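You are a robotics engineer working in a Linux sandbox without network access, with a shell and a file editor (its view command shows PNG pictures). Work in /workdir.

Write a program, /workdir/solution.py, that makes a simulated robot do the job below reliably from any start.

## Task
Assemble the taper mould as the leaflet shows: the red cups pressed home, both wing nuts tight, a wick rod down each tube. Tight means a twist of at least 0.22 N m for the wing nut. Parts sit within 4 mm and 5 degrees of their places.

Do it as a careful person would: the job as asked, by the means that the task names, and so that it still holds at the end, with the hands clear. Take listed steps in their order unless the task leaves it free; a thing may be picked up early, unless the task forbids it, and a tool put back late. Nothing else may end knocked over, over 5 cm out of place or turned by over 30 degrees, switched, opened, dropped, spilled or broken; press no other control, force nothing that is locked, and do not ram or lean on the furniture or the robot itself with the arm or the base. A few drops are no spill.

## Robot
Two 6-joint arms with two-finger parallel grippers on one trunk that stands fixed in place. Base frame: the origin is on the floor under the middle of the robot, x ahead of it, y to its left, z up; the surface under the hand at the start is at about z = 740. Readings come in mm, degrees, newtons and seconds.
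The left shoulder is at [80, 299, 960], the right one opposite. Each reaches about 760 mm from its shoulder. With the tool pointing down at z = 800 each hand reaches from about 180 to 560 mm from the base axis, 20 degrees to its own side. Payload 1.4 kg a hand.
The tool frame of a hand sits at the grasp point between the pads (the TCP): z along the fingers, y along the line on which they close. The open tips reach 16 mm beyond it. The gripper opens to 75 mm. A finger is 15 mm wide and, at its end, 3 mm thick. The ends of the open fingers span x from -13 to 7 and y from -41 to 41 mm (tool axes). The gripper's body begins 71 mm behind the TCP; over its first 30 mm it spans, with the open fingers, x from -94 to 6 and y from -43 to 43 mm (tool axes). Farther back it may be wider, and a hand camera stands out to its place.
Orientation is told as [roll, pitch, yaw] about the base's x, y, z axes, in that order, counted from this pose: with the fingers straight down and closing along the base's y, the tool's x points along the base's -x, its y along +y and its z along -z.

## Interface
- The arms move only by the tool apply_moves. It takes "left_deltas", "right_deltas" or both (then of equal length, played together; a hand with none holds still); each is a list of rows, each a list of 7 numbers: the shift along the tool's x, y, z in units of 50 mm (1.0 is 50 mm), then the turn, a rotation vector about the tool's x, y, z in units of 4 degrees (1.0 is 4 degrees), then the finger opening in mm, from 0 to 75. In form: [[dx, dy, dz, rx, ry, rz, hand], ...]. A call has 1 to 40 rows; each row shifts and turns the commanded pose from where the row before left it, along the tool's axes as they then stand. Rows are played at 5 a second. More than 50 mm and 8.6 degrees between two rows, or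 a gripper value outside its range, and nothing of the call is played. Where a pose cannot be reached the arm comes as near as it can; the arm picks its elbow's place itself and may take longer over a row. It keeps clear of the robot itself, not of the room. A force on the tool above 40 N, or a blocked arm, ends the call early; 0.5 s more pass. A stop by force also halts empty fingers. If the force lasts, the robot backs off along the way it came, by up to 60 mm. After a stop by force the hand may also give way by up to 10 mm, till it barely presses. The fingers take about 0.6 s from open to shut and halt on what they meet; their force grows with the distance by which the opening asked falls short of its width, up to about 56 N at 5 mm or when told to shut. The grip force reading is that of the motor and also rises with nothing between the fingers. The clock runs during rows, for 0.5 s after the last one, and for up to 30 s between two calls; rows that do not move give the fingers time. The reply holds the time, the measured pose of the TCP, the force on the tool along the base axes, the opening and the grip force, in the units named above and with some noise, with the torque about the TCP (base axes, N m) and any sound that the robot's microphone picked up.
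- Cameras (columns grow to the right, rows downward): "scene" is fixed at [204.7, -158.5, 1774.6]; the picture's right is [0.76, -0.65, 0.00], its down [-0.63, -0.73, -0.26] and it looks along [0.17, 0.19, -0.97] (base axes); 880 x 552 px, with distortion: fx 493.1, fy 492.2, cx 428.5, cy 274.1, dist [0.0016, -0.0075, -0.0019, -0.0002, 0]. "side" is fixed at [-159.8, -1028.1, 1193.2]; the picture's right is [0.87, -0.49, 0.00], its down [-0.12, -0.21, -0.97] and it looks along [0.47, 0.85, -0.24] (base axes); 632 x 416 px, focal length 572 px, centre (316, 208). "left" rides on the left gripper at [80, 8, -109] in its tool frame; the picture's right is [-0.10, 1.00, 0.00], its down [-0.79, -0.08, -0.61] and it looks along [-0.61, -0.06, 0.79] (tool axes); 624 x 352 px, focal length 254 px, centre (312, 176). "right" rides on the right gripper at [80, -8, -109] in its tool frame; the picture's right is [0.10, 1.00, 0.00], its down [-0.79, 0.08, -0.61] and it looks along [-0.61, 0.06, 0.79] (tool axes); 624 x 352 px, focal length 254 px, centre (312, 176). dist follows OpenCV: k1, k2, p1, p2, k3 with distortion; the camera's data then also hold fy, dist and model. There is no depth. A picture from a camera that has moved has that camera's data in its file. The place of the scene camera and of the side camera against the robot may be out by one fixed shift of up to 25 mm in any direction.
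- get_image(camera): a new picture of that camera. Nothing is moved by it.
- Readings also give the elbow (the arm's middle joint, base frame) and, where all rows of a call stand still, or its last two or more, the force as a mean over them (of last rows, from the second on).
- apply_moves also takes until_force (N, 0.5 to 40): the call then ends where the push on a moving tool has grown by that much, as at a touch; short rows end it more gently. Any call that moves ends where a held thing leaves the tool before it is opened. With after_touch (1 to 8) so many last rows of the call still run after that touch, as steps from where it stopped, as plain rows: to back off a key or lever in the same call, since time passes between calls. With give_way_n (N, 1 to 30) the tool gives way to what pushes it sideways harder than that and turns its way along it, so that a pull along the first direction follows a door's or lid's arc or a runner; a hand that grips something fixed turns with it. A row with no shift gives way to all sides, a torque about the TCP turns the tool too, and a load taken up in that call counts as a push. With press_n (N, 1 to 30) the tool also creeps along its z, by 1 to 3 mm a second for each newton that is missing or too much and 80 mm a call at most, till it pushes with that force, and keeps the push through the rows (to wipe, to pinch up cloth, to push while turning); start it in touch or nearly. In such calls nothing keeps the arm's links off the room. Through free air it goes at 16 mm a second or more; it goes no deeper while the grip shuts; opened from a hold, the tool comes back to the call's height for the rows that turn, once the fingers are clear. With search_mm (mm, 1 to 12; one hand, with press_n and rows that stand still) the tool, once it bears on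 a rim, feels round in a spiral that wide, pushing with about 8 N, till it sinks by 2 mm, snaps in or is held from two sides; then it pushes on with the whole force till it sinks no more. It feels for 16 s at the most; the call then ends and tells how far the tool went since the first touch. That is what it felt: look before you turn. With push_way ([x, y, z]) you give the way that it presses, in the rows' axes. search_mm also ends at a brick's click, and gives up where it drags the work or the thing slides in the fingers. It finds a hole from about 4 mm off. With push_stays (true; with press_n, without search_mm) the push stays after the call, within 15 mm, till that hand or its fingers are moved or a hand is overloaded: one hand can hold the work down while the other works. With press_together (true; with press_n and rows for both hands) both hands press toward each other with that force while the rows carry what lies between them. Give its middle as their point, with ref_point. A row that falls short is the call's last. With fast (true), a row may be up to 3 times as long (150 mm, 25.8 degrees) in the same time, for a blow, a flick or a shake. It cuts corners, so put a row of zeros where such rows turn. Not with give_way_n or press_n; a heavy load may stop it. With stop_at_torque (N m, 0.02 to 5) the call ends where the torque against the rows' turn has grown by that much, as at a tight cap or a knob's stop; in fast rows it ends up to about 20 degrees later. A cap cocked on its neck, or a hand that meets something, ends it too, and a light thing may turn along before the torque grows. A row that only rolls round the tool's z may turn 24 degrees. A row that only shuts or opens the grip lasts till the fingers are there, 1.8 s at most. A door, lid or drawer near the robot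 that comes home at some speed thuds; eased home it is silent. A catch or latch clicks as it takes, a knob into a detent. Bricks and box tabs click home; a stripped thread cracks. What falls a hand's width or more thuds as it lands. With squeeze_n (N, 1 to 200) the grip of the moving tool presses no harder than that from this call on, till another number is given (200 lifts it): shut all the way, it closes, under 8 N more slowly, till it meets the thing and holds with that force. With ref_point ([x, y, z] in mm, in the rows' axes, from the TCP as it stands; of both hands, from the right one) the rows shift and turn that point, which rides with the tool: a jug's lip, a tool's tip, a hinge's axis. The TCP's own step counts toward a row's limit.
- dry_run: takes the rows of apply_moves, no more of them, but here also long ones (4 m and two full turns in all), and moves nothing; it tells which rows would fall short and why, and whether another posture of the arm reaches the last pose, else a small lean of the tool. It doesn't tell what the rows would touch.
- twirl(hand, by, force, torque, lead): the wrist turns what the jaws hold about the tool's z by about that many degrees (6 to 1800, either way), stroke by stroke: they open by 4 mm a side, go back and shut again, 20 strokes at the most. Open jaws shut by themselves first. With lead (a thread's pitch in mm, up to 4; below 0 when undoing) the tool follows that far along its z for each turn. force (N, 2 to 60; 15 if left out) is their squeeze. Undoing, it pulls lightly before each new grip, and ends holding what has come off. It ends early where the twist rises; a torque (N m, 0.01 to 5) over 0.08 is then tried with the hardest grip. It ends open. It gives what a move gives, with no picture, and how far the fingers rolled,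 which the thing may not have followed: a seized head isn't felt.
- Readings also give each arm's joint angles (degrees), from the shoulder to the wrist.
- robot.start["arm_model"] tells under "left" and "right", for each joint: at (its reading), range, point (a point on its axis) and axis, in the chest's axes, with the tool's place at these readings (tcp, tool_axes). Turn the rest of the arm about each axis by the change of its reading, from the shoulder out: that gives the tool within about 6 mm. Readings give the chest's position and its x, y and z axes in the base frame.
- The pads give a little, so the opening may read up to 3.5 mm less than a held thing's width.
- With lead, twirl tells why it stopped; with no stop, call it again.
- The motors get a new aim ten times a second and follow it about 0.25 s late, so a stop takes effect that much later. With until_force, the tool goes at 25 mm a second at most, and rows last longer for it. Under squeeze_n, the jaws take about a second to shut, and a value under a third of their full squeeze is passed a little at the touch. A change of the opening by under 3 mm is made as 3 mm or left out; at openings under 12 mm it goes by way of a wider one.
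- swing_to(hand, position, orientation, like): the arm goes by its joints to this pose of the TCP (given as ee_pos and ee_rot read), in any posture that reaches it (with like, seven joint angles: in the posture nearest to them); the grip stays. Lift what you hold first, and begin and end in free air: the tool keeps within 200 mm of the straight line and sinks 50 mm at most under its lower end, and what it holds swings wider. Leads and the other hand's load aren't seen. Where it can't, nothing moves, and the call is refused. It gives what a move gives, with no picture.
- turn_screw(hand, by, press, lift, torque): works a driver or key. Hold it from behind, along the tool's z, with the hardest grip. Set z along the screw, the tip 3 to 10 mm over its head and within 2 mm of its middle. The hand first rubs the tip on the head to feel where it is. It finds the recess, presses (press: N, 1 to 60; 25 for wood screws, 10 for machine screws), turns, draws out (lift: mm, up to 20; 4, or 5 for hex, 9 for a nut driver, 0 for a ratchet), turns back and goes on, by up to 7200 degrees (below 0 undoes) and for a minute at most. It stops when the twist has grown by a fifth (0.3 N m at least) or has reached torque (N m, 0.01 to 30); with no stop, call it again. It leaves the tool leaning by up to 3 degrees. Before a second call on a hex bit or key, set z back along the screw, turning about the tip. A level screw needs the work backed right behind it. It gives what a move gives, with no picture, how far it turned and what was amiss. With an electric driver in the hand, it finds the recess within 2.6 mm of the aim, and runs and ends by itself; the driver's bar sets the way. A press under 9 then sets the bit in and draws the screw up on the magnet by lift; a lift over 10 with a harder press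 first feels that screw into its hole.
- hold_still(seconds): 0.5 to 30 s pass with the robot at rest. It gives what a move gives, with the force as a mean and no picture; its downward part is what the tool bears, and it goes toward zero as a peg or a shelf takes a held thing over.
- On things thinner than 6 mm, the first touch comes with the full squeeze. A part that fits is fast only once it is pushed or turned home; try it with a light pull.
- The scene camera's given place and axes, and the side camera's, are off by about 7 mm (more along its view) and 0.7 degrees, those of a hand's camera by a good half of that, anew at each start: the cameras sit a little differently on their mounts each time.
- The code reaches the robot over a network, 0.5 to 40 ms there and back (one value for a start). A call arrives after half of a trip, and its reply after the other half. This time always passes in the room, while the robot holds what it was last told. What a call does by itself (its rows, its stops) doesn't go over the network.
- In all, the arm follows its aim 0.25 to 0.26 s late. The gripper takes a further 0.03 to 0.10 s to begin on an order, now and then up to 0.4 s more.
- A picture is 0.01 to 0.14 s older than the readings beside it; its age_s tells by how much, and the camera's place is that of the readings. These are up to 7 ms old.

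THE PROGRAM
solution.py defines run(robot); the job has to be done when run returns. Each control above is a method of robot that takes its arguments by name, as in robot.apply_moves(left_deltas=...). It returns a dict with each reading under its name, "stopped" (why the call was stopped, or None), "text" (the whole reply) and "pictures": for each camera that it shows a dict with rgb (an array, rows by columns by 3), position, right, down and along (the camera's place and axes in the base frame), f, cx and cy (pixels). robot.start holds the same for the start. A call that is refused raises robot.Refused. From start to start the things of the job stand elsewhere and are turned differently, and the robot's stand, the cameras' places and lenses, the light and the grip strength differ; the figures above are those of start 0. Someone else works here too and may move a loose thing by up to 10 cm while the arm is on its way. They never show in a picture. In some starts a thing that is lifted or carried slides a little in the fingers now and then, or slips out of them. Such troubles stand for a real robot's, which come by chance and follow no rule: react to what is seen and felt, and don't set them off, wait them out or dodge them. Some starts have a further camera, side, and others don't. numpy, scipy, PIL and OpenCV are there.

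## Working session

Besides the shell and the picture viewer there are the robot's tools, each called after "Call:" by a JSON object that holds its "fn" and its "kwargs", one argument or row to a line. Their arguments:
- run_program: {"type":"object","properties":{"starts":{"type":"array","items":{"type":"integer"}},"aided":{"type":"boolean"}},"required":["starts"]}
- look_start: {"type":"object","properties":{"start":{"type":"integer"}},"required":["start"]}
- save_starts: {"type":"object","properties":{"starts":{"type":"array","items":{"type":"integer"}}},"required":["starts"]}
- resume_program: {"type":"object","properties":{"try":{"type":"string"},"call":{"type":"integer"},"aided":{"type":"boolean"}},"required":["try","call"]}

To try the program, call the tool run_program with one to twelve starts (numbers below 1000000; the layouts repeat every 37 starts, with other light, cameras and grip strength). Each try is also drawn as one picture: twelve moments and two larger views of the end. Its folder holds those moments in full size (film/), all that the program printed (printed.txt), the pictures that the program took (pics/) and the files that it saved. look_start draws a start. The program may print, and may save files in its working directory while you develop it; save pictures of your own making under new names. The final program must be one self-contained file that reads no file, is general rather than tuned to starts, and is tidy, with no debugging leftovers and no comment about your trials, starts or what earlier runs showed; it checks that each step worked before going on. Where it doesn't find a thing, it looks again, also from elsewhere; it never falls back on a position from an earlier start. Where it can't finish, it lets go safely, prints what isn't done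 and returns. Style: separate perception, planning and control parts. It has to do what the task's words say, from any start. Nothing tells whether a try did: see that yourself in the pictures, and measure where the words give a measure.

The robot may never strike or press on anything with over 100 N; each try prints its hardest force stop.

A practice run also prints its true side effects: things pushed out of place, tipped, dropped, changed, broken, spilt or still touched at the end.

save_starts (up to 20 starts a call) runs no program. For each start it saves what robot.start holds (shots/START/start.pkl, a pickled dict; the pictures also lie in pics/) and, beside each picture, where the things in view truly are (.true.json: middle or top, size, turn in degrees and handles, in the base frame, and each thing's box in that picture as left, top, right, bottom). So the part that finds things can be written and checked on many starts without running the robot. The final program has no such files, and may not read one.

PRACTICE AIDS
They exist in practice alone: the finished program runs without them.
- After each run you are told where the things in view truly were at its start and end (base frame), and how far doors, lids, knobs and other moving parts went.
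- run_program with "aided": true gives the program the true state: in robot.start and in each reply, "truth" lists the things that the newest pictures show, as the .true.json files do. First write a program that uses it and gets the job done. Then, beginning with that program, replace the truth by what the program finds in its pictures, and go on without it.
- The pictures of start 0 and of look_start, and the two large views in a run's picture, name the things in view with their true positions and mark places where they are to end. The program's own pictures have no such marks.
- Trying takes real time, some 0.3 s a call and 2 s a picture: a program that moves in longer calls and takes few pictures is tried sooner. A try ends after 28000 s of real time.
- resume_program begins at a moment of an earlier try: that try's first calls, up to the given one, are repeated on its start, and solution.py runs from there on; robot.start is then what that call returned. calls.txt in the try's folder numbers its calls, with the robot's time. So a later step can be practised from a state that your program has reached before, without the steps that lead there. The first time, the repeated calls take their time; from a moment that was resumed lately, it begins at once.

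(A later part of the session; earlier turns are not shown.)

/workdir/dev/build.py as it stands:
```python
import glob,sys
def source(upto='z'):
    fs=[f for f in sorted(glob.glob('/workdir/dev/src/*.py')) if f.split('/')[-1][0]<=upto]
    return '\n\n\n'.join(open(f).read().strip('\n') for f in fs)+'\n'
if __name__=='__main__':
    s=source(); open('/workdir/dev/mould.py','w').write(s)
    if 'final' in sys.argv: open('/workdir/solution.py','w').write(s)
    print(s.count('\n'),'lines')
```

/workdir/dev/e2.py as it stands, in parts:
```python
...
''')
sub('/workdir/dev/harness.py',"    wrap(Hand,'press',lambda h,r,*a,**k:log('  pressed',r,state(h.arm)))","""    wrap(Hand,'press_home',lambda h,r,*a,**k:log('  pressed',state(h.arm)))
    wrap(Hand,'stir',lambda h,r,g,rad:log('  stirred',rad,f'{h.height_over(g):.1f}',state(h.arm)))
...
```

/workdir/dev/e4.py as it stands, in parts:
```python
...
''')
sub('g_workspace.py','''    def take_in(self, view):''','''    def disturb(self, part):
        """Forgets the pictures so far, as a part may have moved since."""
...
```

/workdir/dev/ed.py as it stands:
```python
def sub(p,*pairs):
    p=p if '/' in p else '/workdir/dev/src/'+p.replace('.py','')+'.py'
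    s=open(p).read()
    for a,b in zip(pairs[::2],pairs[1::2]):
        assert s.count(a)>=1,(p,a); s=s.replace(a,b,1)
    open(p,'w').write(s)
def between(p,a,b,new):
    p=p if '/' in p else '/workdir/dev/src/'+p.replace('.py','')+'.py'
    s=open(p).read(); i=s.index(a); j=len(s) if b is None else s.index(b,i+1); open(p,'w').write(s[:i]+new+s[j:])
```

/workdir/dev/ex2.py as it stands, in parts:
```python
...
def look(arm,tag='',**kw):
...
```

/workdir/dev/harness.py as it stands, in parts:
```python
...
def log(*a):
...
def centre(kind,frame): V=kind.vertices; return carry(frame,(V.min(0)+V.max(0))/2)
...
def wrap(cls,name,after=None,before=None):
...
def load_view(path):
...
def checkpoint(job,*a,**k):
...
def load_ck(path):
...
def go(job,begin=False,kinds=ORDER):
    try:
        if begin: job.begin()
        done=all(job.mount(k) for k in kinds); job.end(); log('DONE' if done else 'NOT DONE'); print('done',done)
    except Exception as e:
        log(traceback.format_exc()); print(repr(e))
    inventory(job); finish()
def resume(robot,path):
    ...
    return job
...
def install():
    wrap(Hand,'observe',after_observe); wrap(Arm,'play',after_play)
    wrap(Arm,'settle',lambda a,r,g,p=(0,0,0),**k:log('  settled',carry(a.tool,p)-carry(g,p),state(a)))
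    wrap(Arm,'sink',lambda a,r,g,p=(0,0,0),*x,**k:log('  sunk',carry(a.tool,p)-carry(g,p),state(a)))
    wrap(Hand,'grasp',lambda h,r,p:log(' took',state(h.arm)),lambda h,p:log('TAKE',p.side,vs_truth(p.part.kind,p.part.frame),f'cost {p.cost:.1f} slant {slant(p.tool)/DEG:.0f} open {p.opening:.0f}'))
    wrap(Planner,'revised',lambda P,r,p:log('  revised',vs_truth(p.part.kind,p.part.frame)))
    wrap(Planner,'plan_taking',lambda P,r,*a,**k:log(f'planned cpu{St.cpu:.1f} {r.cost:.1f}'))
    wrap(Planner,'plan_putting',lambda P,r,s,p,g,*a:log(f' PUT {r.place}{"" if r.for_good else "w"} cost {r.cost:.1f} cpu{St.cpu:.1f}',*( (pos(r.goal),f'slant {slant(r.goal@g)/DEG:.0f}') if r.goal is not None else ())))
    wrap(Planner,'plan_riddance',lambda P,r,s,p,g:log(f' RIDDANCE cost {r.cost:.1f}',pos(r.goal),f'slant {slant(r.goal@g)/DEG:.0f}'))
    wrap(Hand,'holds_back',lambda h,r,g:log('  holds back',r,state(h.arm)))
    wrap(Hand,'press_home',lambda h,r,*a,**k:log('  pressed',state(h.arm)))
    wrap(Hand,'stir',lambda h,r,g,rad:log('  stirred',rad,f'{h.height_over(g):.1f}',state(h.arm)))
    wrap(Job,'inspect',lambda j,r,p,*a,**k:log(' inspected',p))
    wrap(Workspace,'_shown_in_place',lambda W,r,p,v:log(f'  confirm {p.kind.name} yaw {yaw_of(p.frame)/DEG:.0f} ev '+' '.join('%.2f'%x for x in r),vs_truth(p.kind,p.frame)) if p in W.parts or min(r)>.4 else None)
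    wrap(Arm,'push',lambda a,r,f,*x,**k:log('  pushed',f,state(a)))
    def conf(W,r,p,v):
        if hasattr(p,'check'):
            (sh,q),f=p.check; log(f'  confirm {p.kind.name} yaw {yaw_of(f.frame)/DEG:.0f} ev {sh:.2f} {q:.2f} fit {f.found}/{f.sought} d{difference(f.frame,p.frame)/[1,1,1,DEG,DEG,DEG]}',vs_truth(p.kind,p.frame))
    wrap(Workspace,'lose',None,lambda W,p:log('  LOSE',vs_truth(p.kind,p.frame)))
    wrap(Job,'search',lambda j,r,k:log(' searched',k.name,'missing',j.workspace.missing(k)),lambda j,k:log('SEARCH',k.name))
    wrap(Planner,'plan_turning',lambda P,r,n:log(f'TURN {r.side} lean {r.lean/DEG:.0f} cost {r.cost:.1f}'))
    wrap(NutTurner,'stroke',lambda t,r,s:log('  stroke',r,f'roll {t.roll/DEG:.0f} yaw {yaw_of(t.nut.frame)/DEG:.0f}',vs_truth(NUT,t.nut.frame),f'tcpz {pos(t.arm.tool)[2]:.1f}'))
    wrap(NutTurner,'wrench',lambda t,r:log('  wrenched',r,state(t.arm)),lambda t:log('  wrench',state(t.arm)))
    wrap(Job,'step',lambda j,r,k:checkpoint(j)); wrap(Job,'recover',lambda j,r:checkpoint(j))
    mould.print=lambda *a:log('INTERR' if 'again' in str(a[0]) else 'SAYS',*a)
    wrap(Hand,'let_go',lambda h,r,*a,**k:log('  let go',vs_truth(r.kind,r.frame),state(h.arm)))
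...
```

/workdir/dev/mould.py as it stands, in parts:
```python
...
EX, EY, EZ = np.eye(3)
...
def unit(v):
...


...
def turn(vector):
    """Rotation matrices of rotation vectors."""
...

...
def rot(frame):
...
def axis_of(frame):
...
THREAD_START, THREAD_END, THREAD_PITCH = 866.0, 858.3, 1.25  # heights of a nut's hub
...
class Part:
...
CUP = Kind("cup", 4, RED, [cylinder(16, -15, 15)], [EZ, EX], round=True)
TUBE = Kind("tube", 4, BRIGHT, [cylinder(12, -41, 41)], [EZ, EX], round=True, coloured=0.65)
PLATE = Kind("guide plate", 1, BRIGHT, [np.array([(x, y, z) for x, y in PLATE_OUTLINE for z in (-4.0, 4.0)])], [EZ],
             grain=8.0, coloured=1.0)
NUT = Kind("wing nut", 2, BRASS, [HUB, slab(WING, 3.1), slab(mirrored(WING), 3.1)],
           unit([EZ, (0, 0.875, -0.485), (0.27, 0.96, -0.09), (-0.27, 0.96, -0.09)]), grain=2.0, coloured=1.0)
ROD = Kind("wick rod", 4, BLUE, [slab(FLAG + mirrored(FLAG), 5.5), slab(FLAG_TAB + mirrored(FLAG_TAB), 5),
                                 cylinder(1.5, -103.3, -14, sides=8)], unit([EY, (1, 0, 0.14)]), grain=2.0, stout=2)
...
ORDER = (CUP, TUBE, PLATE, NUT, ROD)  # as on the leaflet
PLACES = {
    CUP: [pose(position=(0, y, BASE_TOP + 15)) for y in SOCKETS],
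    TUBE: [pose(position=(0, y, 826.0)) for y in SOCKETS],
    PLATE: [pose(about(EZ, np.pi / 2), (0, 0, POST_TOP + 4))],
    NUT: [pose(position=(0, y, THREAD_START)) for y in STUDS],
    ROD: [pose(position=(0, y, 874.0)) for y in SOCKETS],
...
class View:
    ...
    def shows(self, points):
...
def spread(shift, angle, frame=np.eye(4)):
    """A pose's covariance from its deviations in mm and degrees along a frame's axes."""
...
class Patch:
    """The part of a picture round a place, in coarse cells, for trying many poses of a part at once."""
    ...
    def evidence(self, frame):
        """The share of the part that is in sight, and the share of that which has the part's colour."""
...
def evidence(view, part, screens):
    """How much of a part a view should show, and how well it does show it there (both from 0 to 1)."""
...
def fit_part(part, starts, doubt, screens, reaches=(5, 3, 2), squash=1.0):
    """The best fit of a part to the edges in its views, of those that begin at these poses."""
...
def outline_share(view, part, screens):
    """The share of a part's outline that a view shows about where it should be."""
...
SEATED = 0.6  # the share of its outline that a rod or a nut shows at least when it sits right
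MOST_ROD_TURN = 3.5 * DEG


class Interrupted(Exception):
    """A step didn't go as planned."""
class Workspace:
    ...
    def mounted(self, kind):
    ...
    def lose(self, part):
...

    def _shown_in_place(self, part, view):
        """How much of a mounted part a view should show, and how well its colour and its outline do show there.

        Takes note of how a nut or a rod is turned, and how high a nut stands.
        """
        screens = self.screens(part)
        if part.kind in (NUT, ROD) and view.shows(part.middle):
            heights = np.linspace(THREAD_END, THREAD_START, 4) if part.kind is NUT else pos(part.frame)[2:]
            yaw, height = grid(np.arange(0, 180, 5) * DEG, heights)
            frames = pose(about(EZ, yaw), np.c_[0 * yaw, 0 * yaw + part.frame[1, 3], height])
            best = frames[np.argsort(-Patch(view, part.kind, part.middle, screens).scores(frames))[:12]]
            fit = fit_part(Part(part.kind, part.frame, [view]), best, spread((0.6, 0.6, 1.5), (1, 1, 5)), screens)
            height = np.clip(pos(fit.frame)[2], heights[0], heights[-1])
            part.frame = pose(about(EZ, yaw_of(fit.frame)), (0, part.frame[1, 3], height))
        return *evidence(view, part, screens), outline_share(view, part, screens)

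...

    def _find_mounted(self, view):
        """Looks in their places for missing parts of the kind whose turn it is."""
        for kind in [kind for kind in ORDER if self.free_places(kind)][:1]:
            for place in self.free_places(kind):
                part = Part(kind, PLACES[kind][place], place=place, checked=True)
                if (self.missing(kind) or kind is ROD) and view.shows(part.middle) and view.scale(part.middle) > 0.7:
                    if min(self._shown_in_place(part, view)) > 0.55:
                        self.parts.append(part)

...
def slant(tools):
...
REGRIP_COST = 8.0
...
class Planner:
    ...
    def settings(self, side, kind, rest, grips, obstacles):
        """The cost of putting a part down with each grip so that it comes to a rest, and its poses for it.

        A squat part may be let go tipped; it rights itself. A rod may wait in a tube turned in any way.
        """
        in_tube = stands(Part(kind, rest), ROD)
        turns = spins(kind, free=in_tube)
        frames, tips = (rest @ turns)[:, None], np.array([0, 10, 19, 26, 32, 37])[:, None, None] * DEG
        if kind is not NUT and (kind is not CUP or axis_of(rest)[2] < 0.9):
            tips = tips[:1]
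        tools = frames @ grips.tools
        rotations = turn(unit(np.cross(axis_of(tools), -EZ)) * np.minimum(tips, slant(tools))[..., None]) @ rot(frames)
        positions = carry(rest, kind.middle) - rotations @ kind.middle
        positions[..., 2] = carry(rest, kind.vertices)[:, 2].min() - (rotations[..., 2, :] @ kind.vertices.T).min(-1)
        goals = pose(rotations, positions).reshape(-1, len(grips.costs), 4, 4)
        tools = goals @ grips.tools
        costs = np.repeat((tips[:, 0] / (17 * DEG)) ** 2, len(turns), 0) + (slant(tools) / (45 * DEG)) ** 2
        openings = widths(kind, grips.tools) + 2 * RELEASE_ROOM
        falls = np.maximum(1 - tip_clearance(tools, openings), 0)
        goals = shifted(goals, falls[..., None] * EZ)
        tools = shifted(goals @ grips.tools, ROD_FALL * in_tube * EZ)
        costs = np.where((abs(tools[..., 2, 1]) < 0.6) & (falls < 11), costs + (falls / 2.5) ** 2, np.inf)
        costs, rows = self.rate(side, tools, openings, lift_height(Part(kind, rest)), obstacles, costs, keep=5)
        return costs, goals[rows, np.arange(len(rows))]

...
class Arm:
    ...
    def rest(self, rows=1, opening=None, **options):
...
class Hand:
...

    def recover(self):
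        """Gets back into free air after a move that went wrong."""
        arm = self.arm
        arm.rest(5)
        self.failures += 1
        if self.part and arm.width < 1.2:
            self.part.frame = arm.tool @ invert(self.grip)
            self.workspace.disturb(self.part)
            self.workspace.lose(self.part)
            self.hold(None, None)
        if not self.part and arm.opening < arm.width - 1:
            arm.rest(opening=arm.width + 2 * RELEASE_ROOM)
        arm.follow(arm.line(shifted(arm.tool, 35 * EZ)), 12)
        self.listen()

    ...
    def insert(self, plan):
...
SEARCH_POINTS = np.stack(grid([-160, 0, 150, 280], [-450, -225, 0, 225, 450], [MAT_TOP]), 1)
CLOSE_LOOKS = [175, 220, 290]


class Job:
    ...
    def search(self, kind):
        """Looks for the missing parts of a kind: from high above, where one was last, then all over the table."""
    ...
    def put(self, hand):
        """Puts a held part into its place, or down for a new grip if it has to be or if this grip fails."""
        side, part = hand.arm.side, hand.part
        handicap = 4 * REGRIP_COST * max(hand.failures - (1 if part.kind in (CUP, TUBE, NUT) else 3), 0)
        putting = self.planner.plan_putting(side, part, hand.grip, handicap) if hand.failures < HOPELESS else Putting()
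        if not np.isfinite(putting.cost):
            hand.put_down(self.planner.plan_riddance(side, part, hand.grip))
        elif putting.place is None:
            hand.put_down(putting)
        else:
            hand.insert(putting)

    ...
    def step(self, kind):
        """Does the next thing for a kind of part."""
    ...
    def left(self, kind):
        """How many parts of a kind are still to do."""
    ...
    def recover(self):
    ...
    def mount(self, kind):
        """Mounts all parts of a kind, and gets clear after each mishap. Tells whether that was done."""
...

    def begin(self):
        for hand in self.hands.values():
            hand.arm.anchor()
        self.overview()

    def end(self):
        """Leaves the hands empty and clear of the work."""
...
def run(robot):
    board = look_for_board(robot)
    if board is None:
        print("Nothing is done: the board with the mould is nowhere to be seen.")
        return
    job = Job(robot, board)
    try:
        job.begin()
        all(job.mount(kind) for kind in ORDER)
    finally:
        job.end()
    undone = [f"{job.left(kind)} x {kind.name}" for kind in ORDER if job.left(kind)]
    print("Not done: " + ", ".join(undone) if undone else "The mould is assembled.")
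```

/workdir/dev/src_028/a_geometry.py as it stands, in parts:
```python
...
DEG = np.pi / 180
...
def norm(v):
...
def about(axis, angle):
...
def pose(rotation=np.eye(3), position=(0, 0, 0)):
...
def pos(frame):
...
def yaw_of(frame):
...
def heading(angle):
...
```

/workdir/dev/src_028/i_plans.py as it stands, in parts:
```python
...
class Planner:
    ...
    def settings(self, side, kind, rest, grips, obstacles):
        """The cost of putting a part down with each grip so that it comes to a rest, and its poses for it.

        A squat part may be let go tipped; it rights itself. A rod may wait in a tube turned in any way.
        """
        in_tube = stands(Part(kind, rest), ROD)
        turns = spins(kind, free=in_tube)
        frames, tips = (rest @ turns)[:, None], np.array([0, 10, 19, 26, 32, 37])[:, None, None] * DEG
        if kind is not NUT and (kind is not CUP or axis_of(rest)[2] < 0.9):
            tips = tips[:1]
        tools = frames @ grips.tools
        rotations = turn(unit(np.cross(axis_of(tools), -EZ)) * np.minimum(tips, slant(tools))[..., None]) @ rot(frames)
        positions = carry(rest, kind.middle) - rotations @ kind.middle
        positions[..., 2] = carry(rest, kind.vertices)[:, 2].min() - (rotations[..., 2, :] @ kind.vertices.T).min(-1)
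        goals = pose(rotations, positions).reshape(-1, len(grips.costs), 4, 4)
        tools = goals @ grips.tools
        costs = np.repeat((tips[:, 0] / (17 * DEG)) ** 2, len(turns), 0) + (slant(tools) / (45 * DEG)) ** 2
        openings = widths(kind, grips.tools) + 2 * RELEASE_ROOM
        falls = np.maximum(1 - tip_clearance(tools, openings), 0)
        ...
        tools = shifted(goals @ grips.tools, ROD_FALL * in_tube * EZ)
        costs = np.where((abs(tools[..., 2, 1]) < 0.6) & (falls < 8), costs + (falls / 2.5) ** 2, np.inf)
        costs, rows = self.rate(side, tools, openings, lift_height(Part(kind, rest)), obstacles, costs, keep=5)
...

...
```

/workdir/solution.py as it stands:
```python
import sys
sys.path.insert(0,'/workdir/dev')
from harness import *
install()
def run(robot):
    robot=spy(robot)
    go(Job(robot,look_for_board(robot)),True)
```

```bash
cd /workdir/dev; python3 - <<'EOF'
from ed import *
sub('i_plans',
'''        A squat part may be let go tipped; it rights itself. A rod may wait in a tube turned in any way.
''','''        A squat part may be let go tipped, and the plate on a long edge; they right themselves. A rod may wait in a
        tube turned in any way.
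''',
'''        if kind is not NUT and (kind is not CUP or axis_of(rest)[2] < 0.9):
            tips = tips[:1]
        tools = frames @ grips.tools
        rotations = turn(unit(np.cross(axis_of(tools), -EZ)) * np.minimum(tips, slant(tools))[..., None]) @ rot(frames)
''','''        if kind in (TUBE, ROD) or (kind is CUP and axis_of(rest)[2] < 0.9):
            tips = tips[:1]
        tools = frames @ grips.tools
        tippings = unit(np.cross(axis_of(tools), -EZ)) * np.minimum(tips, slant(tools))[..., None]
        rotations = turn(tippings @ np.outer(rest[:3, 0], rest[:3, 0]) if kind is PLATE else tippings) @ rot(frames)
''','(falls < 11)','(falls < 8)')
EOF
python3 build.py; K=P OMP_NUM_THREADS=1 python3 t17.py $(seq 0 36) 2>&1 | sed 's/C: T: //; s/ N: R://' | grep -v '410'
```

```text
2836 lines
0 [460  30] P: r26>26 sk14 off1 w45 (6) 0s
1 [510  30] P: l27>11 sk26 off27 w14 (20)s[-120  -45]-90 l8>8 sk0 off0 w44 (5) 3s
2 [460 -20] P: r26>26 sk14 off1 w45 (6) 0s
3 [510 -20] P: r30>18 sk26 off27 w14 (22)s[-120   45]90 l8>8 sk0 off30 w44 (6) 3s
4 [510 -20] P: r30>18 sk26 off27 w14 (21)s[-120  -59]90 r15>15 sk0 off1 w44 (5) 3s
5 [ 460 -120] P: r20>20 sk14 off1 w45 (5) 0s
6 [ 510 -120] P: r20>20 sk14 off61 w45 (12) 0s
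7 [510  80] P: l27>11 sk26 off27 w14 (19)s[-120  -60]-90 l8>8 sk0 off0 w44 (4) 2s
8 [460 -20] P: r26>26 sk14 off1 w45 (6) 0s
9 [510 -70] P: r16>9 sk14 off25 w14 (19)s[-120    0]90 r15>15 sk0 off1 w44 (4) 2s
10 [460  30] P: l20>20 sk14 off61 w45 (11) 0s
12 [ 510 -120] P: r16>9 sk14 off25 w14 (18)s[-120   45]90 r8>8 sk0 off0 w44 (4) 2s
13 [510 -20] P: r34>25 sk26 off27 w14 (22)s[-120  -89]90 r15>15 sk0 off1 w44 (6) 3s
14 [510  30] P: l16>8 sk14 off58 w45 (19)s[-120   29]-90 l23>23 sk0 off1 w44 (5) 3s
15 [460 -20] P: r16>8 sk14 off28 w45 (17)s[-120   15]90 r15>15 sk0 off1 w44 (4) 2s
16 [460  30] P: l20>20 sk14 off1 w45 (5) 0s
17 [510 -70] P: r16>9 sk14 off25 w14 (19)s[-120   15]90 r15>15 sk0 off1 w44 (4) 1s
18 [510  30] P: l27>11 sk26 off27 w14 (20)s[-120  -45]-90 l8>8 sk0 off0 w44 (5) 3s
19 [ 460 -120] P: r20>20 sk14 off1 w45 (5) 0s
20 [510 -70] P: r16>8 sk14 off28 w45 (16)s[-105    0]90 r15>15 sk0 off1 w44 (4) 2s
22 [460  30] P: l20>20 sk14 off61 w45 (11) 0s
23 [510 -70] P: r16>8 sk14 off58 w45 (17)s[-120   15]90 r15>15 sk0 off1 w44 (4) 2s
24 [510  80] P: l27>11 sk26 off27 w14 (19)s[-120  -90]-90 l8>8 sk0 off0 w44 (4) 2s
26 [510  30] P: l30>18 sk26 off27 w14 (21)s[-120   44]-90 l15>15 sk0 off1 w44 (6) 3s
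27 [ 460 -120] P: r20>20 sk14 off1 w45 (5) 0s
28 [510 -70] P: r20>20 sk14 off61 w45 (12) 0s
29 [510 -20] P: r16>8 sk14 off58 w45 (19)s[-120  -29]90 r23>23 sk0 off1 w44 (5) 3s
30 [ 460 -120] P: r23>23 sk0 off7 w44 (4) 0s
32 [510 -70] P: r27>11 sk26 off27 w14 (19)s[-120   45]90 r8>8 sk0 off0 w44 (4) 2s
33 [510  30] P: l30>18 sk26 off27 w14 (21)s[-105   89]-90 l15>15 sk0 off1 w44 (5) 3s
34 [510  80] P: l27>11 sk26 off27 w14 (19)s[-120  -30]-90 l8>8 sk0 off0 w44 (4) 2s
35 [460 -20] P: r20>20 sk14 off1 w45 (4) 0s
36 [460  30] P: l20>20 sk14 off61 w45 (11) 0s
```

```bash
cd /workdir/dev; python3 - <<'EOF'
from ed import *
between('p_job','    def recover(self):','    def begin(self):','''    def recover(self, kind):
        """Gets clear after a mishap. One with the guide plate may have upset the tubes."""
        for hand in self.hands.values():
            if not hand.parked:
                hand.recover()
        for tube in self.workspace.mounted(TUBE).values():
            tube.checked &= kind is not PLATE

    def work(self):
        """Mounts the parts in the leaflet's order, till all are in or one kind has taken too many tries."""
        steps, mishaps = Counter(), Counter()
        while kind := next(filter(self.left, ORDER), None):
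            if steps[kind] > 40 + 20 * kind.count or mishaps[kind] > 20 + 6 * kind.count:
                return
            steps[kind] += 1
            try:
                self.step(kind)
            except Interrupted as mishap:
                print(f"Trying again: {mishap}.")
                mishaps[kind] += 1
                self.recover(kind)

''')
sub('p_job','''        all(job.mount(kind) for kind in ORDER)
''','''        job.work()
''',
'''        handicap = 4 * REGRIP_COST * max(hand.failures - (1 if part.kind in (CUP, TUBE, NUT) else 3), 0)
''','''        handicap = 4 * REGRIP_COST * max(hand.failures - PARDONED[part.kind], 0)
''',
'''CLOSE_LOOKS = [175, 220, 290]
''','''CLOSE_LOOKS = [175, 220, 290]
PARDONED = {CUP: 1, TUBE: 1, PLATE: 0, NUT: 1, ROD: 3}  # how often a grip may fail before a new one is preferred
''')
sub('/workdir/dev/harness.py','''        done=all(job.mount(k) for k in kinds); job.end()''','''        mould.ORDER=tuple(kinds); job.work(); done=not any(job.left(k) for k in kinds); job.end()''',
"wrap(Job,'recover',lambda j,r:checkpoint(j))","wrap(Job,'recover',lambda j,r,k:checkpoint(j))")
EOF
head -30 src/a_geometry.py; cat src/o_nuts.py; ls ../runs/028_start137/ck | sort -n | tr '\n' ' '; W=150 ./lg.sh 028_start137 0 2000 'TAKE.*plate'; W=150 ./lg.sh 028_start128 0 2000 'TAKE.*plate';  W=150 ./lg.sh 028_start134 0 2000 'TAKE.*plate'
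```

```text
"""Assembles the taper mould: cups, tubes, guide plate, wing nuts, wick rods, in the leaflet's order.

The parts of this file: geometry, kinematics, perception, planning, control, and the job itself.
Lengths are in mm and angles in radians. Unless a name says otherwise, places are told in the board's
frame: the origin lies under the middle of the mould base, y runs along the mould and z is the height
above the floor. A pose is a 4 x 4 matrix.
"""
import copy
from dataclasses import dataclass, field

import cv2
import numpy as np
from scipy.spatial import ConvexHull
from scipy.spatial.transform import Rotation

# ======================================================================================================
# Geometry
# ======================================================================================================

DEG = np.pi / 180
EX, EY, EZ = np.eye(3)


def norm(v):
    return np.linalg.norm(v, axis=-1)


def unit(v):
    v = np.asarray(v, float)
    return v / (norm(v)[..., None] + 1e-12)
# ======================================================================================================
# Control: tightening a wing nut
# ======================================================================================================

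SEATING_TORQUE, FINAL_TORQUE = 0.15, 0.48  # N m; the final one is as read, with the wrist's own friction
MOST_STROKES = 22


class NutTurner:
    """Runs a nut down its stud in half turns, and tightens it."""

    def __init__(self, hand, nut, plan):
        self.hand, self.arm, self.nut, self.plan = hand, hand.arm, nut, plan

    @property
    def roll(self):
        return self.plan.roll(self.arm.tool)

    def joints(self, rolls, lift):
        return self.arm.model.solve(self.plan.tools(pos(self.nut.frame) + lift * EZ, rolls))[0]

    def sweep(self, roll, lift, **options):
        rolls = np.linspace(self.roll, roll, int(abs(roll - self.roll) / (5 * DEG)) + 2)[1:]
        return self.arm.follow(self.joints(rolls, lift), 34, **options)

    def note_turn(self, angle):
        x, y, height = pos(self.nut.frame)
        height = max(height + THREAD_PITCH * angle / (2 * np.pi), THREAD_END)
        self.nut.frame = pose(about(EZ, angle) @ rot(self.nut.frame), (x, y, height))

    def wrench(self):
        """Turns on in small steps with the hardest grip. Tells whether the nut became tight."""
        self.hand.shut(200)
        for roll in np.arange(self.roll, -SWEEP - 12 * DEG, -4 * DEG)[1:]:
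            check(self.arm.play([self.joints(roll, -1.0) + self.arm.bias] * 3))
            if self.arm.moment[2] > FINAL_TORQUE:
                return True
        return False

    def stroke(self, squeeze):
        """Grips the nut, turns it as far as the wrist goes and lets go. Tells whether it is tight."""
        arm = self.arm
        if self.hand.shut(squeeze) < 10:
            arm.rest(opening=WING_ROOM)
            raise Interrupted("the fingers missed the nut on its stud")
        start, by_wings = self.roll, arm.width > 30
        seated = self.sweep(-SWEEP + 5 * DEG, -1.5, stop_at_torque=SEATING_TORQUE)
        tight = bool(seated) and not by_wings and self.wrench()
        self.note_turn(self.roll - start + (arm.width > 30) * np.pi / 2)
        check(arm.rest(opening=WING_ROOM))
        return tight

    def run(self):
        arm, nut, plan = self.arm, self.nut, self.plan
        self.hand.hover(plan.tools(pos(nut.frame), plan.first_roll(nut)), 25.0, WING_ROOM)
        self.hand.workspace.confirm(nut, self.hand.observe())
        if abs(plan.first_roll(nut) - self.roll) > 10 * DEG:
            check(self.sweep(plan.first_roll(nut), 25.0))
        tool = plan.tools(pos(nut.frame), plan.first_roll(nut))
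        arm.settle(shifted(tool, 16 * EZ), FINGERTIPS, tolerance=1.0, tries=2)
        arm.sink(shifted(tool, -1 * EZ), FINGERTIPS, step=3.0)
        for count in range(MOST_STROKES):
            if self.stroke(12 if count < 2 else 25):
                break
            check(self.sweep(plan.first_roll(nut), 0.5))
        else:
            raise Interrupted("the nut doesn't get tight")
        self.hand.rise(30)
        nut.frame[2, 3] = THREAD_END
        self.hand.workspace.confirm(nut, self.hand.observe())
        nut.fast = nut.frame[2, 3] < THREAD_END + 3
20.pkl 35.pkl 46.pkl 66.pkl 77.pkl 96.pkl 105.pkl 122.pkl 133.pkl 139.pkl 150.pkl 173.pkl 183.pkl 202.pkl 213.pkl 230.pkl 241.pkl 264.pkl 267.pkl 279.pkl 285.pkl 296.pkl 319.pkl 322.pkl 334.pkl 340.pkl 351.pkl 373.pkl 385.pkl 392.pkl 396.pkl 409.pkl 416.pkl 427.pkl 433.pkl 445.pkl 462.pkl 528.pkl 540.pkl 546.pkl 550.pkl 561.pkl 573.pkl 641.pkl 652.pkl 673.pkl 684.pkl 686.pkl 695.pkl 714.pkl 728.pkl 741.pkl 757.pkl 767.pkl 783.pkl 792.pkl 813.pkl  323 670 TAKE left plate [127. 0.2 770.7] tilt 0 err [0. 0.2 -0.3] ttilt 0 cost 20.2 slant 21 open 61
 340 699 TAKE left plate [106.1 45.3 771. ] tilt 0 err [1.1 0.3 0. ] ttilt 0 cost 5.7 slant 33 open 61
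 311 612 TAKE left plate [126.9 0.7 770.5] tilt 0 err [-0.1 0.7 -0.5] ttilt 0 cost 28.7 slant 47 open 61
 329 648 TAKE right plate [104. -0.4 771. ] tilt 0 err [0. -1.4 0. ] ttilt 0 cost 12.9 slant 22 open 60
 402 854 TAKE right plate [126.6 0. 770.8] tilt 0 err [-0.4 0. -0.2] ttilt 0 cost 19.8 slant 47 open 61
```

```bash
cd /workdir/dev; python3 - <<'EOF'
from ed import *
sub('a_geometry','import copy\n','import copy\nfrom collections import Counter\n')
between('g_workspace','    def _shown_in_place(','    def _find_mounted(','''    def _fit_seated(self, part, seats, views):
        """The best fit of a nut or a rod at any turn and at one of these offsets from its place."""
        screens, points = self.screens(part), pos(PLACES[part.kind][part.place]) + seats
        frames = pose(about(EZ, np.arange(0, 180, 5) * DEG)[:, None], points).reshape(-1, 4, 4)
        scores = sum(Patch(view, part.kind, part.middle, screens).scores(frames) for view in views)
        doubt = spread((0.6, 0.6, 1.5), (1, 1, 5))
        return fit_part(Part(part.kind, part.frame, views), frames[np.argsort(-scores)[:12]], doubt, screens)

    def _shown_in_place(self, part, view):
        """How much of a mounted part a view should show, and how well its colour and its outline do show there.

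        Takes note of how a nut or a rod is turned, how high a nut stands, and where a rod has caught on the rim.
        """
        if part.kind in (NUT, ROD) and view.shows(part.middle):
            place, views = pos(PLACES[part.kind][part.place]), part.views[-2:] + [view]
            if part.kind is NUT:
                fit = self._fit_seated(part, ON_THE_THREAD, [view])
                place = np.r_[place[:2], np.clip(pos(fit.frame)[2], THREAD_END, THREAD_START)]
            else:
                fit, caught = (self._fit_seated(part, seats, views) for seats in (np.zeros((1, 3)), ON_THE_RIM))
                if caught.share > fit.share + 0.1:
                    fit, place = caught, pos(caught.frame)
                part.views, part.sharp = views, True
            part.frame = pose(about(EZ, yaw_of(fit.frame)), place)
        return *evidence(view, part, self.screens(part)), outline_share(view, part, self.screens(part))

    def confirm(self, part, view):
        """Checks in a view that a part sits in its place, and that the flag of a rod stands crosswise."""
        part.checked = False
        share, quality, outline = (0, 0, 0) if view is None else self._shown_in_place(part, view)
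        if share > 0.3:
            if quality < 0.2 and outline < 0.3:
                self.lose(part)
                raise Interrupted(f"the {part.kind.name} isn't in its place")
            turned = part.kind is ROD and part.fast and abs(np.sin(yaw_of(part.frame))) > np.sin(MOST_ROD_TURN)
            caught = part.kind is ROD and norm(pos(part.frame) - pos(PLACES[ROD][part.place])) > 3
            loose = part.kind is ROD or (part.kind is NUT and pos(part.frame)[2] > THREAD_START - 3)
            part.checked = not (turned or caught or (loose and outline < SEATED))
            part.doubts = 0 if part.checked else part.doubts + 1

''')
sub('g_workspace','''MOST_ROD_TURN = 3.5 * DEG
''','''MOST_ROD_TURN = 3.5 * DEG
ON_THE_THREAD = np.outer(np.linspace(THREAD_END - THREAD_START, 0, 4), EZ)
ON_THE_RIM = 6.5 * heading(np.arange(8) * np.pi / 4) + 7.3 * EZ
''')
EOF
python3 build.py; grep -n "def pose" -A12 src/a_geometry.py; cat > t61.py <<'EOF'
"""seated vs caught rods on saved views: t61.py runglob"""
from harness import *
import glob,re
for run in sorted(glob.glob('/workdir/runs/'+sys.argv[1])):
    L=open(run+'/log.txt').read().split('\n'); job=load_ck(sorted(glob.glob(run+'/ck/*'))[0])[0]; W=job.workspace; o=''; views=[]
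    for i,l in enumerate(L):
        if 'let go' in l: views=[]
        m=re.search(r'confirm wick rod yaw (-?\d+).*rod \[ *\S+ +(\S+)',l)
        if not m: continue
        n=int([re.search(r'look(\d+)',x) for x in L[:i] if re.search(r'look(\d+)',x)][-1].group(1)); w=load_view(f'{run}/views/{n:03d}.pkl')
        W.parts=[Part(k,f,place=p) for k,f,p in w.parts]; part=[p for p in W.parts if p.kind is ROD and p.place is not None and abs(p.frame[1,3]-float(m.group(2)))<5]
        if not part: continue
        part=part[0]; part.frame=PLACES[ROD][part.place]; views=views[-2:]+[w]; t0=time.time()
        a,b=(W._fit_seated(part,s,views) for s in (np.zeros((1,3)),ON_THE_RIM))
        T=min([t for t in w.truth if t[0] is ROD],key=lambda t:norm(t[1]-centre(ROD,part.frame)),default=None)
        d=T[1]-centre(ROD,part.frame) if T else 0
        flag='CAUGHT' if b.share>a.share+.1 else ''
        if flag or norm(d)>3 or b.share>a.share-.1: print(run[-8:],n,len(views),f'{a.share:.2f} {b.share:.2f} {a.found} {b.found}',flag,pos(b.frame)-pos(part.frame),'true',d,f'{time.time()-t0:.1f}s',flush=True)
        else: o+=f' {a.share:.2f}/{b.share:.2f}'
    print(run[-8:],o)
EOF
OMP_NUM_THREADS=1 python3 t61.py 028_start129 | head -50
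```

```text
2855 lines
52:def pose(rotation=np.eye(3), position=(0, 0, 0)):
53-    rotation, position = np.asarray(rotation, float), np.asarray(position, float)
54-    result = np.zeros(np.broadcast_shapes(rotation.shape[:-2], position.shape[:-1]) + (4, 4))
55-    result[..., :3, :3], result[..., :3, 3], result[..., 3, 3] = rotation, position, 1
56-    return result
57-
58-
59-def rot(frame):
60-    return frame[..., :3, :3]
61-
62-
63-def pos(frame):
64-    return frame[..., :3, 3]
start129 137 1 0.68 0.90 25 35 CAUGHT [5.2 3.3 6.1] true [5.  3.  7.3] 0.2s
start129 138 2 0.33 0.98 28 85 CAUGHT [4.5 2.6 7.2] true [5.  3.  7.3] 0.3s
start129 139 3 0.26 0.92 35 122 CAUGHT [4.4 2.9 7.4] true [5.  3.  7.3] 0.5s
start129 145 1 0.58 0.97 21 34 CAUGHT [ 6.7 -0.1  7.9] true [6.  0.  7.3] 0.2s
start129 146 2 0.29 0.96 24 85 CAUGHT [ 6.7 -0.1  7.6] true [6.  0.  7.3] 0.3s
start129 147 3 0.34 0.87 43 110 CAUGHT [6.6 0.  7.5] true [6.  0.  7.3] 0.4s
start129 152 1 0.26 0.78 11 21 CAUGHT [4.6 3.4 8.2] true [7.  2.  7.3] 0.2s
start129 153 2 0.19 0.69 18 59 CAUGHT [7.2 1.2 8.1] true [7.  2.  7.3] 0.3s
start129 154 3 0.16 0.89 22 102 CAUGHT [7.2 2.1 7.2] true [7.  2.  7.3] 0.4s
start129 159 1 0.50 0.97 17 33 CAUGHT [ 6.6 -0.5  7.1] true [ 6.  -1.   7.3] 0.2s
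start129 160 2 0.23 0.92 19 77 CAUGHT [ 6.2 -0.4  8.6] true [ 6.  -1.   7.3] 0.3s
start129 161 3 0.28 0.84 36 108 CAUGHT [ 6.2 -0.4  8.6] true [ 6.  -1.   7.3] 0.4s
start129 166 1 0.51 0.94 18 32 CAUGHT [ 6.6 -0.3  7.5] true [6.  0.  7.3] 0.1s
start129 167 2 0.40 0.88 31 67 CAUGHT [ 6.  -0.3  7.8] true [6.  0.  7.3] 0.4s
start129 168 3 0.48 0.90 54 103 CAUGHT [ 6.2 -0.1  7.6] true [6.  0.  7.3] 0.4s
start129 174 1 0.47 0.94 19 32 CAUGHT [6.6 0.1 7.7] true [7.  0.  7.3] 0.2s
start129 175 2 0.23 0.95 21 86 CAUGHT [ 7.4 -0.   6.9] true [7.  0.  7.3] 0.3s
start129 176 3 0.25 0.92 32 117 CAUGHT [7.3 0.3 7.1] true [7.  0.  7.3] 0.4s
start129 182 1 0.57 0.91 20 31 CAUGHT [ 6.4 -0.4  7.6] true [ 7.  -1.   7.3] 0.2s
start129 183 2 0.27 0.99 23 85 CAUGHT [ 7.8 -0.4  7.2] true [ 7.  -1.   7.3] 0.3s
start129 184 3 0.28 0.92 36 119 CAUGHT [ 7.8 -0.3  7.2] true [ 7.  -1.   7.3] 0.4s
start129 190 1 0.51 0.88 18 30 CAUGHT [ 6.5 -0.1  7.6] true [7.  0.  7.3] 0.1s
start129 191 2 0.24 0.92 21 79 CAUGHT [ 7.3 -0.   7. ] true [7.  0.  7.3] 0.3s
start129 192 3 0.28 0.91 36 118 CAUGHT [7.3 0.1 7.1] true [7.  0.  7.3] 0.4s
start129 198 1 0.51 0.91 18 31 CAUGHT [ 6.4 -0.7  7.4] true [ 6.  -1.   7.3] 0.2s
start129 199 2 0.43 0.89 32 67 CAUGHT [ 6.6 -0.4  7.3] true [ 6.  -1.   7.3] 0.3s
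start129 200 3 0.33 0.85 36 93 CAUGHT [ 6.6 -0.3  7.3] true [ 6.  -1.   7.3] 0.4s
start129 205 1 0.54 0.88 19 30 CAUGHT [ 6.5 -0.6  7.9] true [ 7.  -1.   7.3] 0.1s
start129 206 2 0.37 0.88 28 63 CAUGHT [ 6.4 -0.9  7.9] true [ 7.  -1.   7.3] 0.4s
start129 207 3 0.38 0.87 41 92 CAUGHT [ 6.3 -0.9  7.9] true [ 7.  -1.   7.3] 0.4s
start129 212 1 0.49 0.91 17 31 CAUGHT [ 6.4 -0.8  8. ] true [ 7.  -1.   7.3] 0.2s
start129 213 2 0.35 0.79 26 57 CAUGHT [ 6.1 -0.9  8.3] true [ 7.  -1.   7.3] 0.3s
start129 214 3 0.35 0.85 38 90 CAUGHT [ 6.  -0.9  8.4] true [ 7.  -1.   7.3] 0.4s
start129 219 1 0.47 0.91 18 31 CAUGHT [6.5 1.3 7.7] true [7.  1.  7.3] 0.1s
start129 220 2 0.24 0.94 20 79 CAUGHT [8.  1.3 7. ] true [7.  1.  7.3] 0.3s
start129 221 3 0.25 0.91 32 118 CAUGHT [8.1 1.1 7.1] true [7.  1.  7.3] 0.4s
start129 227 1 0.56 0.88 19 29 CAUGHT [ 6.5 -0.   7.8] true [7.  0.  7.3] 0.2s
start129 228 2 0.26 0.94 21 78 CAUGHT [7.6 0.2 7.5] true [7.  0.  7.3] 0.3s
start129 229 3 0.26 0.93 33 117 CAUGHT [ 7.5 -0.   7.5] true [7.  0.  7.3] 0.4s
start129 235 1 0.31 0.80 14 24 CAUGHT [ 4.8 -3.8  9. ] true [ 7.  -3.   7.3] 0.1s
start129 236 2 0.22 0.57 21 50 CAUGHT [ 6.1 -4.   7.8] true [ 7.  -3.   7.3] 0.3s
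start129 237 3 0.21 0.68 27 88 CAUGHT [ 6.3 -3.7  7.6] true [ 7.  -3.   7.3] 0.4s
start129 242 1 0.49 1.00 17 35 CAUGHT [ 6.4 -1.   8.7] true [ 8.  -1.   7.3] 0.1s
start129 243 2 0.32 0.93 25 71 CAUGHT [ 7.7 -1.2  7.8] true [ 8.  -1.   7.3] 0.3s
start129 244 3 0.36 0.87 41 96 CAUGHT [ 7.4 -1.1  8.1] true [ 8.  -1.   7.3] 0.4s
start129 249 1 0.41 0.97 14 33 CAUGHT [ 6.4 -0.8  8.7] true [ 8.  -1.   7.3] 0.1s
start129 250 2 0.39 0.72 29 55 CAUGHT [ 6.8 -0.7  8.1] true [ 8.  -1.   7.3] 0.2s
start129 251 3 0.30 0.82 35 88 CAUGHT [ 8.6 -0.7  6.5] true [ 8.  -1.   7.3] 0.4s
start129 256 1 0.46 0.94 16 33 CAUGHT [ 6.4 -0.7  8.8] true [ 8.  -1.   7.3] 0.2s
start129 257 2 0.32 0.88 24 64 CAUGHT [ 7.2 -0.8  8.4] true [ 8.  -1.   7.3] 0.3sTraceback (most recent call last):
  File "/workdir/dev/t61.py", line 18, in <module>
    if flag or norm(d)>3 or b.share>a.share-.1: print(run[-8:],n,len(views),f'{a.share:.2f} {b.share:.2f} {a.found} {b.found}',flag,pos(b.frame)-pos(part.frame),'true',d,f'{time.time()-t0:.1f}s',flush=True)
                                                ~~~~~^^^^^^^^^^^^^^^^^^^^^^^^^^^^^^^^^^^^^^^^^^^^^^^^^^^^^^^^^^^^^^^^^^^^^^^^^^^^^^^^^^^^^^^^^^^^^^^^^^^^^^^^^^^^^^^^^^^^^^^^^^^^^^^^^^^^^^^^^^^^^^^^^^^^^^^^^
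BrokenPipeError: [Errno 32] Broken pipe
Exception ignored on flushing sys.stdout:
BrokenPipeError: [Errno 32] Broken pipe
```

```bash
cd /workdir/dev; OMP_NUM_THREADS=1 python3 t61.py '028_start1[23][0-8]' | cut -c1-200 | head -50
cat > r1.py <<'EOF'
import sys
sys.path.insert(0,'/workdir/dev')
from harness import *
install()
CK={137:'028_start137/ck/322',128:'028_start128/ck/310',134:'028_start134/ck/401'}
def run(robot):
    go(resume(robot,'/workdir/runs/%s.pkl'%open('/workdir/dev/ck.txt').read().strip()),kinds=(CUP,TUBE,PLATE))
EOF
ls ../runs/028_start128/ck | sort -n | tr '\n' ' ' | cut -c1-200; echo; ls ../runs/028_start134/ck | sort -n | tr '\n' ' ' | cut -c1-300; echo 028_start137/ck/322 > ck.txt; cp r1.py ../solution.py
```

```text
start120  0.91/0.64 0.97/0.80 0.95/0.78 0.86/0.67
start123 
start126 162 1 0.84 0.87 31 33  [-6.4  0.4  7.8] true [0.  1.  0.3] 0.2s
start126 168 1 0.89 0.79 33 31  [-6.6  0.5  6.8] true [0.  1.  0.3] 0.2s
start126  0.82/0.67 0.89/0.74
start128 
start130 146 1 0.91 0.83 31 30  [-6.6  1.3  7.2] true [0.  1.  0.3] 0.1s
start130  0.91/0.76 0.91/0.80 0.94/0.76
start131 154 1 0.85 0.83 33 34  [-6.6  0.1  6.7] true [0.  0.  0.3] 0.2s
start131  0.89/0.72 0.95/0.77 0.86/0.70
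start133  0.81/0.53 0.84/0.74 0.89/0.78 0.88/0.76
start134 
start137 162 1 0.83 0.80 35 33  [-6.6  0.3  5.5] true [0.  1.  0.3] 0.2s
start137  0.94/0.82 0.83/0.27 0.88/0.28 0.83/0.26 0.85/0.73 0.91/0.71 0.94/0.74
start138 140 1 0.76 0.84 26 31  [-6.5  0.1  7.7] true [1.  0.  0.3] 0.2s
start138 147 1 0.83 0.85 30 34  [-6.5 -0.4  6.2] true [0.  0.  0.3] 0.1s
start138  0.77/0.62 0.89/0.68
20.pkl 35.pkl 45.pkl 64.pkl 75.pkl 90.pkl 99.pkl 117.pkl 129.pkl 145.pkl 157.pkl 178.pkl 190.pkl 211.pkl 222.pkl 241.pkl 252.pkl 257.pkl 262.pkl 268.pkl 273.pkl 284.pkl 308.pkl 310.pkl 322.pkl 328.pkl

20.pkl 35.pkl 47.pkl 66.pkl 77.pkl 90.pkl 102.pkl 125.pkl 137.pkl 156.pkl 169.pkl 181.pkl 202.pkl 214.pkl 228.pkl 240.pkl 243.pkl 255.pkl 276.pkl 279.pkl 291.pkl 297.pkl 307.pkl 310.pkl 322.pkl 344.pkl 366.pkl 372.pkl 383.pkl 402.pkl 413.pkl 439.pkl 465.pkl 475.pkl 482.pkl 487.pkl 491.pkl 495.pkl 49
```

Call:
{"fn": "resume_program", "kwargs": {
  "try": "028_start137",
  "call": 322,
  "aided": true
}}

```text
start 137: the program ran to its end; ended at 765 s after 48 calls; force stops 0; side effects: none; picture: runs/029_start137/film.png
truly, at the start (base frame, mm): mould tube middle [318.0, 52.0, 752.0], turned -80.0 degrees; wick rod middle [414.0, -290.0, 810.0], turned -90.0 degrees; mould tube middle [373.0, 361.0, 794.0], turned -121.0 degrees; wick rod middle [484.0, -291.0, 810.0], turned -90.0 degrees; mould tube middle [545.0, 270.0, 794.0], turned -96.0 degrees; wick rod middle [554.0, -290.0, 810.0], turned -90.0 degrees; mould tube middle [622.0, 232.0, 794.0], turned -134.0 degrees; wick rod middle [626.0, -291.0, 810.0], turned -90.0 degrees; guide plate middle [637.0, 30.0, 771.0], turned -90.0 degrees; tip cup middle [538.0, 219.0, 768.0], turned 115.0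 degrees; tip cup middle [488.0, 381.0, 768.0], turned 122.0 degrees; tip cup middle [438.0, 132.0, 768.0], turned 175.0 degrees; tip cup middle [412.0, 189.0, 768.0], turned 23.0 degrees; wing nut middle [403.0, -371.0, 747.0], turned -20.0 degrees; wing nut middle [444.0, -166.0, 760.0], turned -16.0 degrees; mould base middle [510.0, 30.0, 812.0], turned -90.0 degrees
truly, at the end (base frame, mm): mould tube middle [510.0, 4.0, 826.0], turned 46.0 degrees; wick rod middle [414.0, -289.0, 810.0], turned -90.0 degrees; mould tube middle [510.0, 108.0, 826.0], turned -122.0 degrees; wick rod middle [484.0, -291.0, 810.0], turned -90.0 degrees; mould tube middle [510.0, 56.0, 826.0], turned -127.0 degrees; wick rod middle [555.0, -289.0, 810.0], turned -90.0 degrees; mould tube middle [510.0, -48.0, 826.0], turned -146.0 degrees; wick rod middle [624.0, -290.0, 810.0], turned -90.0 degrees; guide plate middle [510.0, 30.0, 849.0], turned 90.0 degrees; tip cup middle [510.0, -48.0, 782.0], turned 64.0 degrees; tip cup middle [510.0, 56.0, 782.0], turned -42.0 degrees; tip cup middle [510.0, 108.0, 782.0], turned 130.0 degrees; tip cup middle [510.0, 4.0, 782.0], turned 12.0 degrees; wing nut middle [403.0, -371.0, 747.0], turned -20.0 degrees; wing nut middle [444.0, -166.0, 760.0], turned -16.0 degrees
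done True
```

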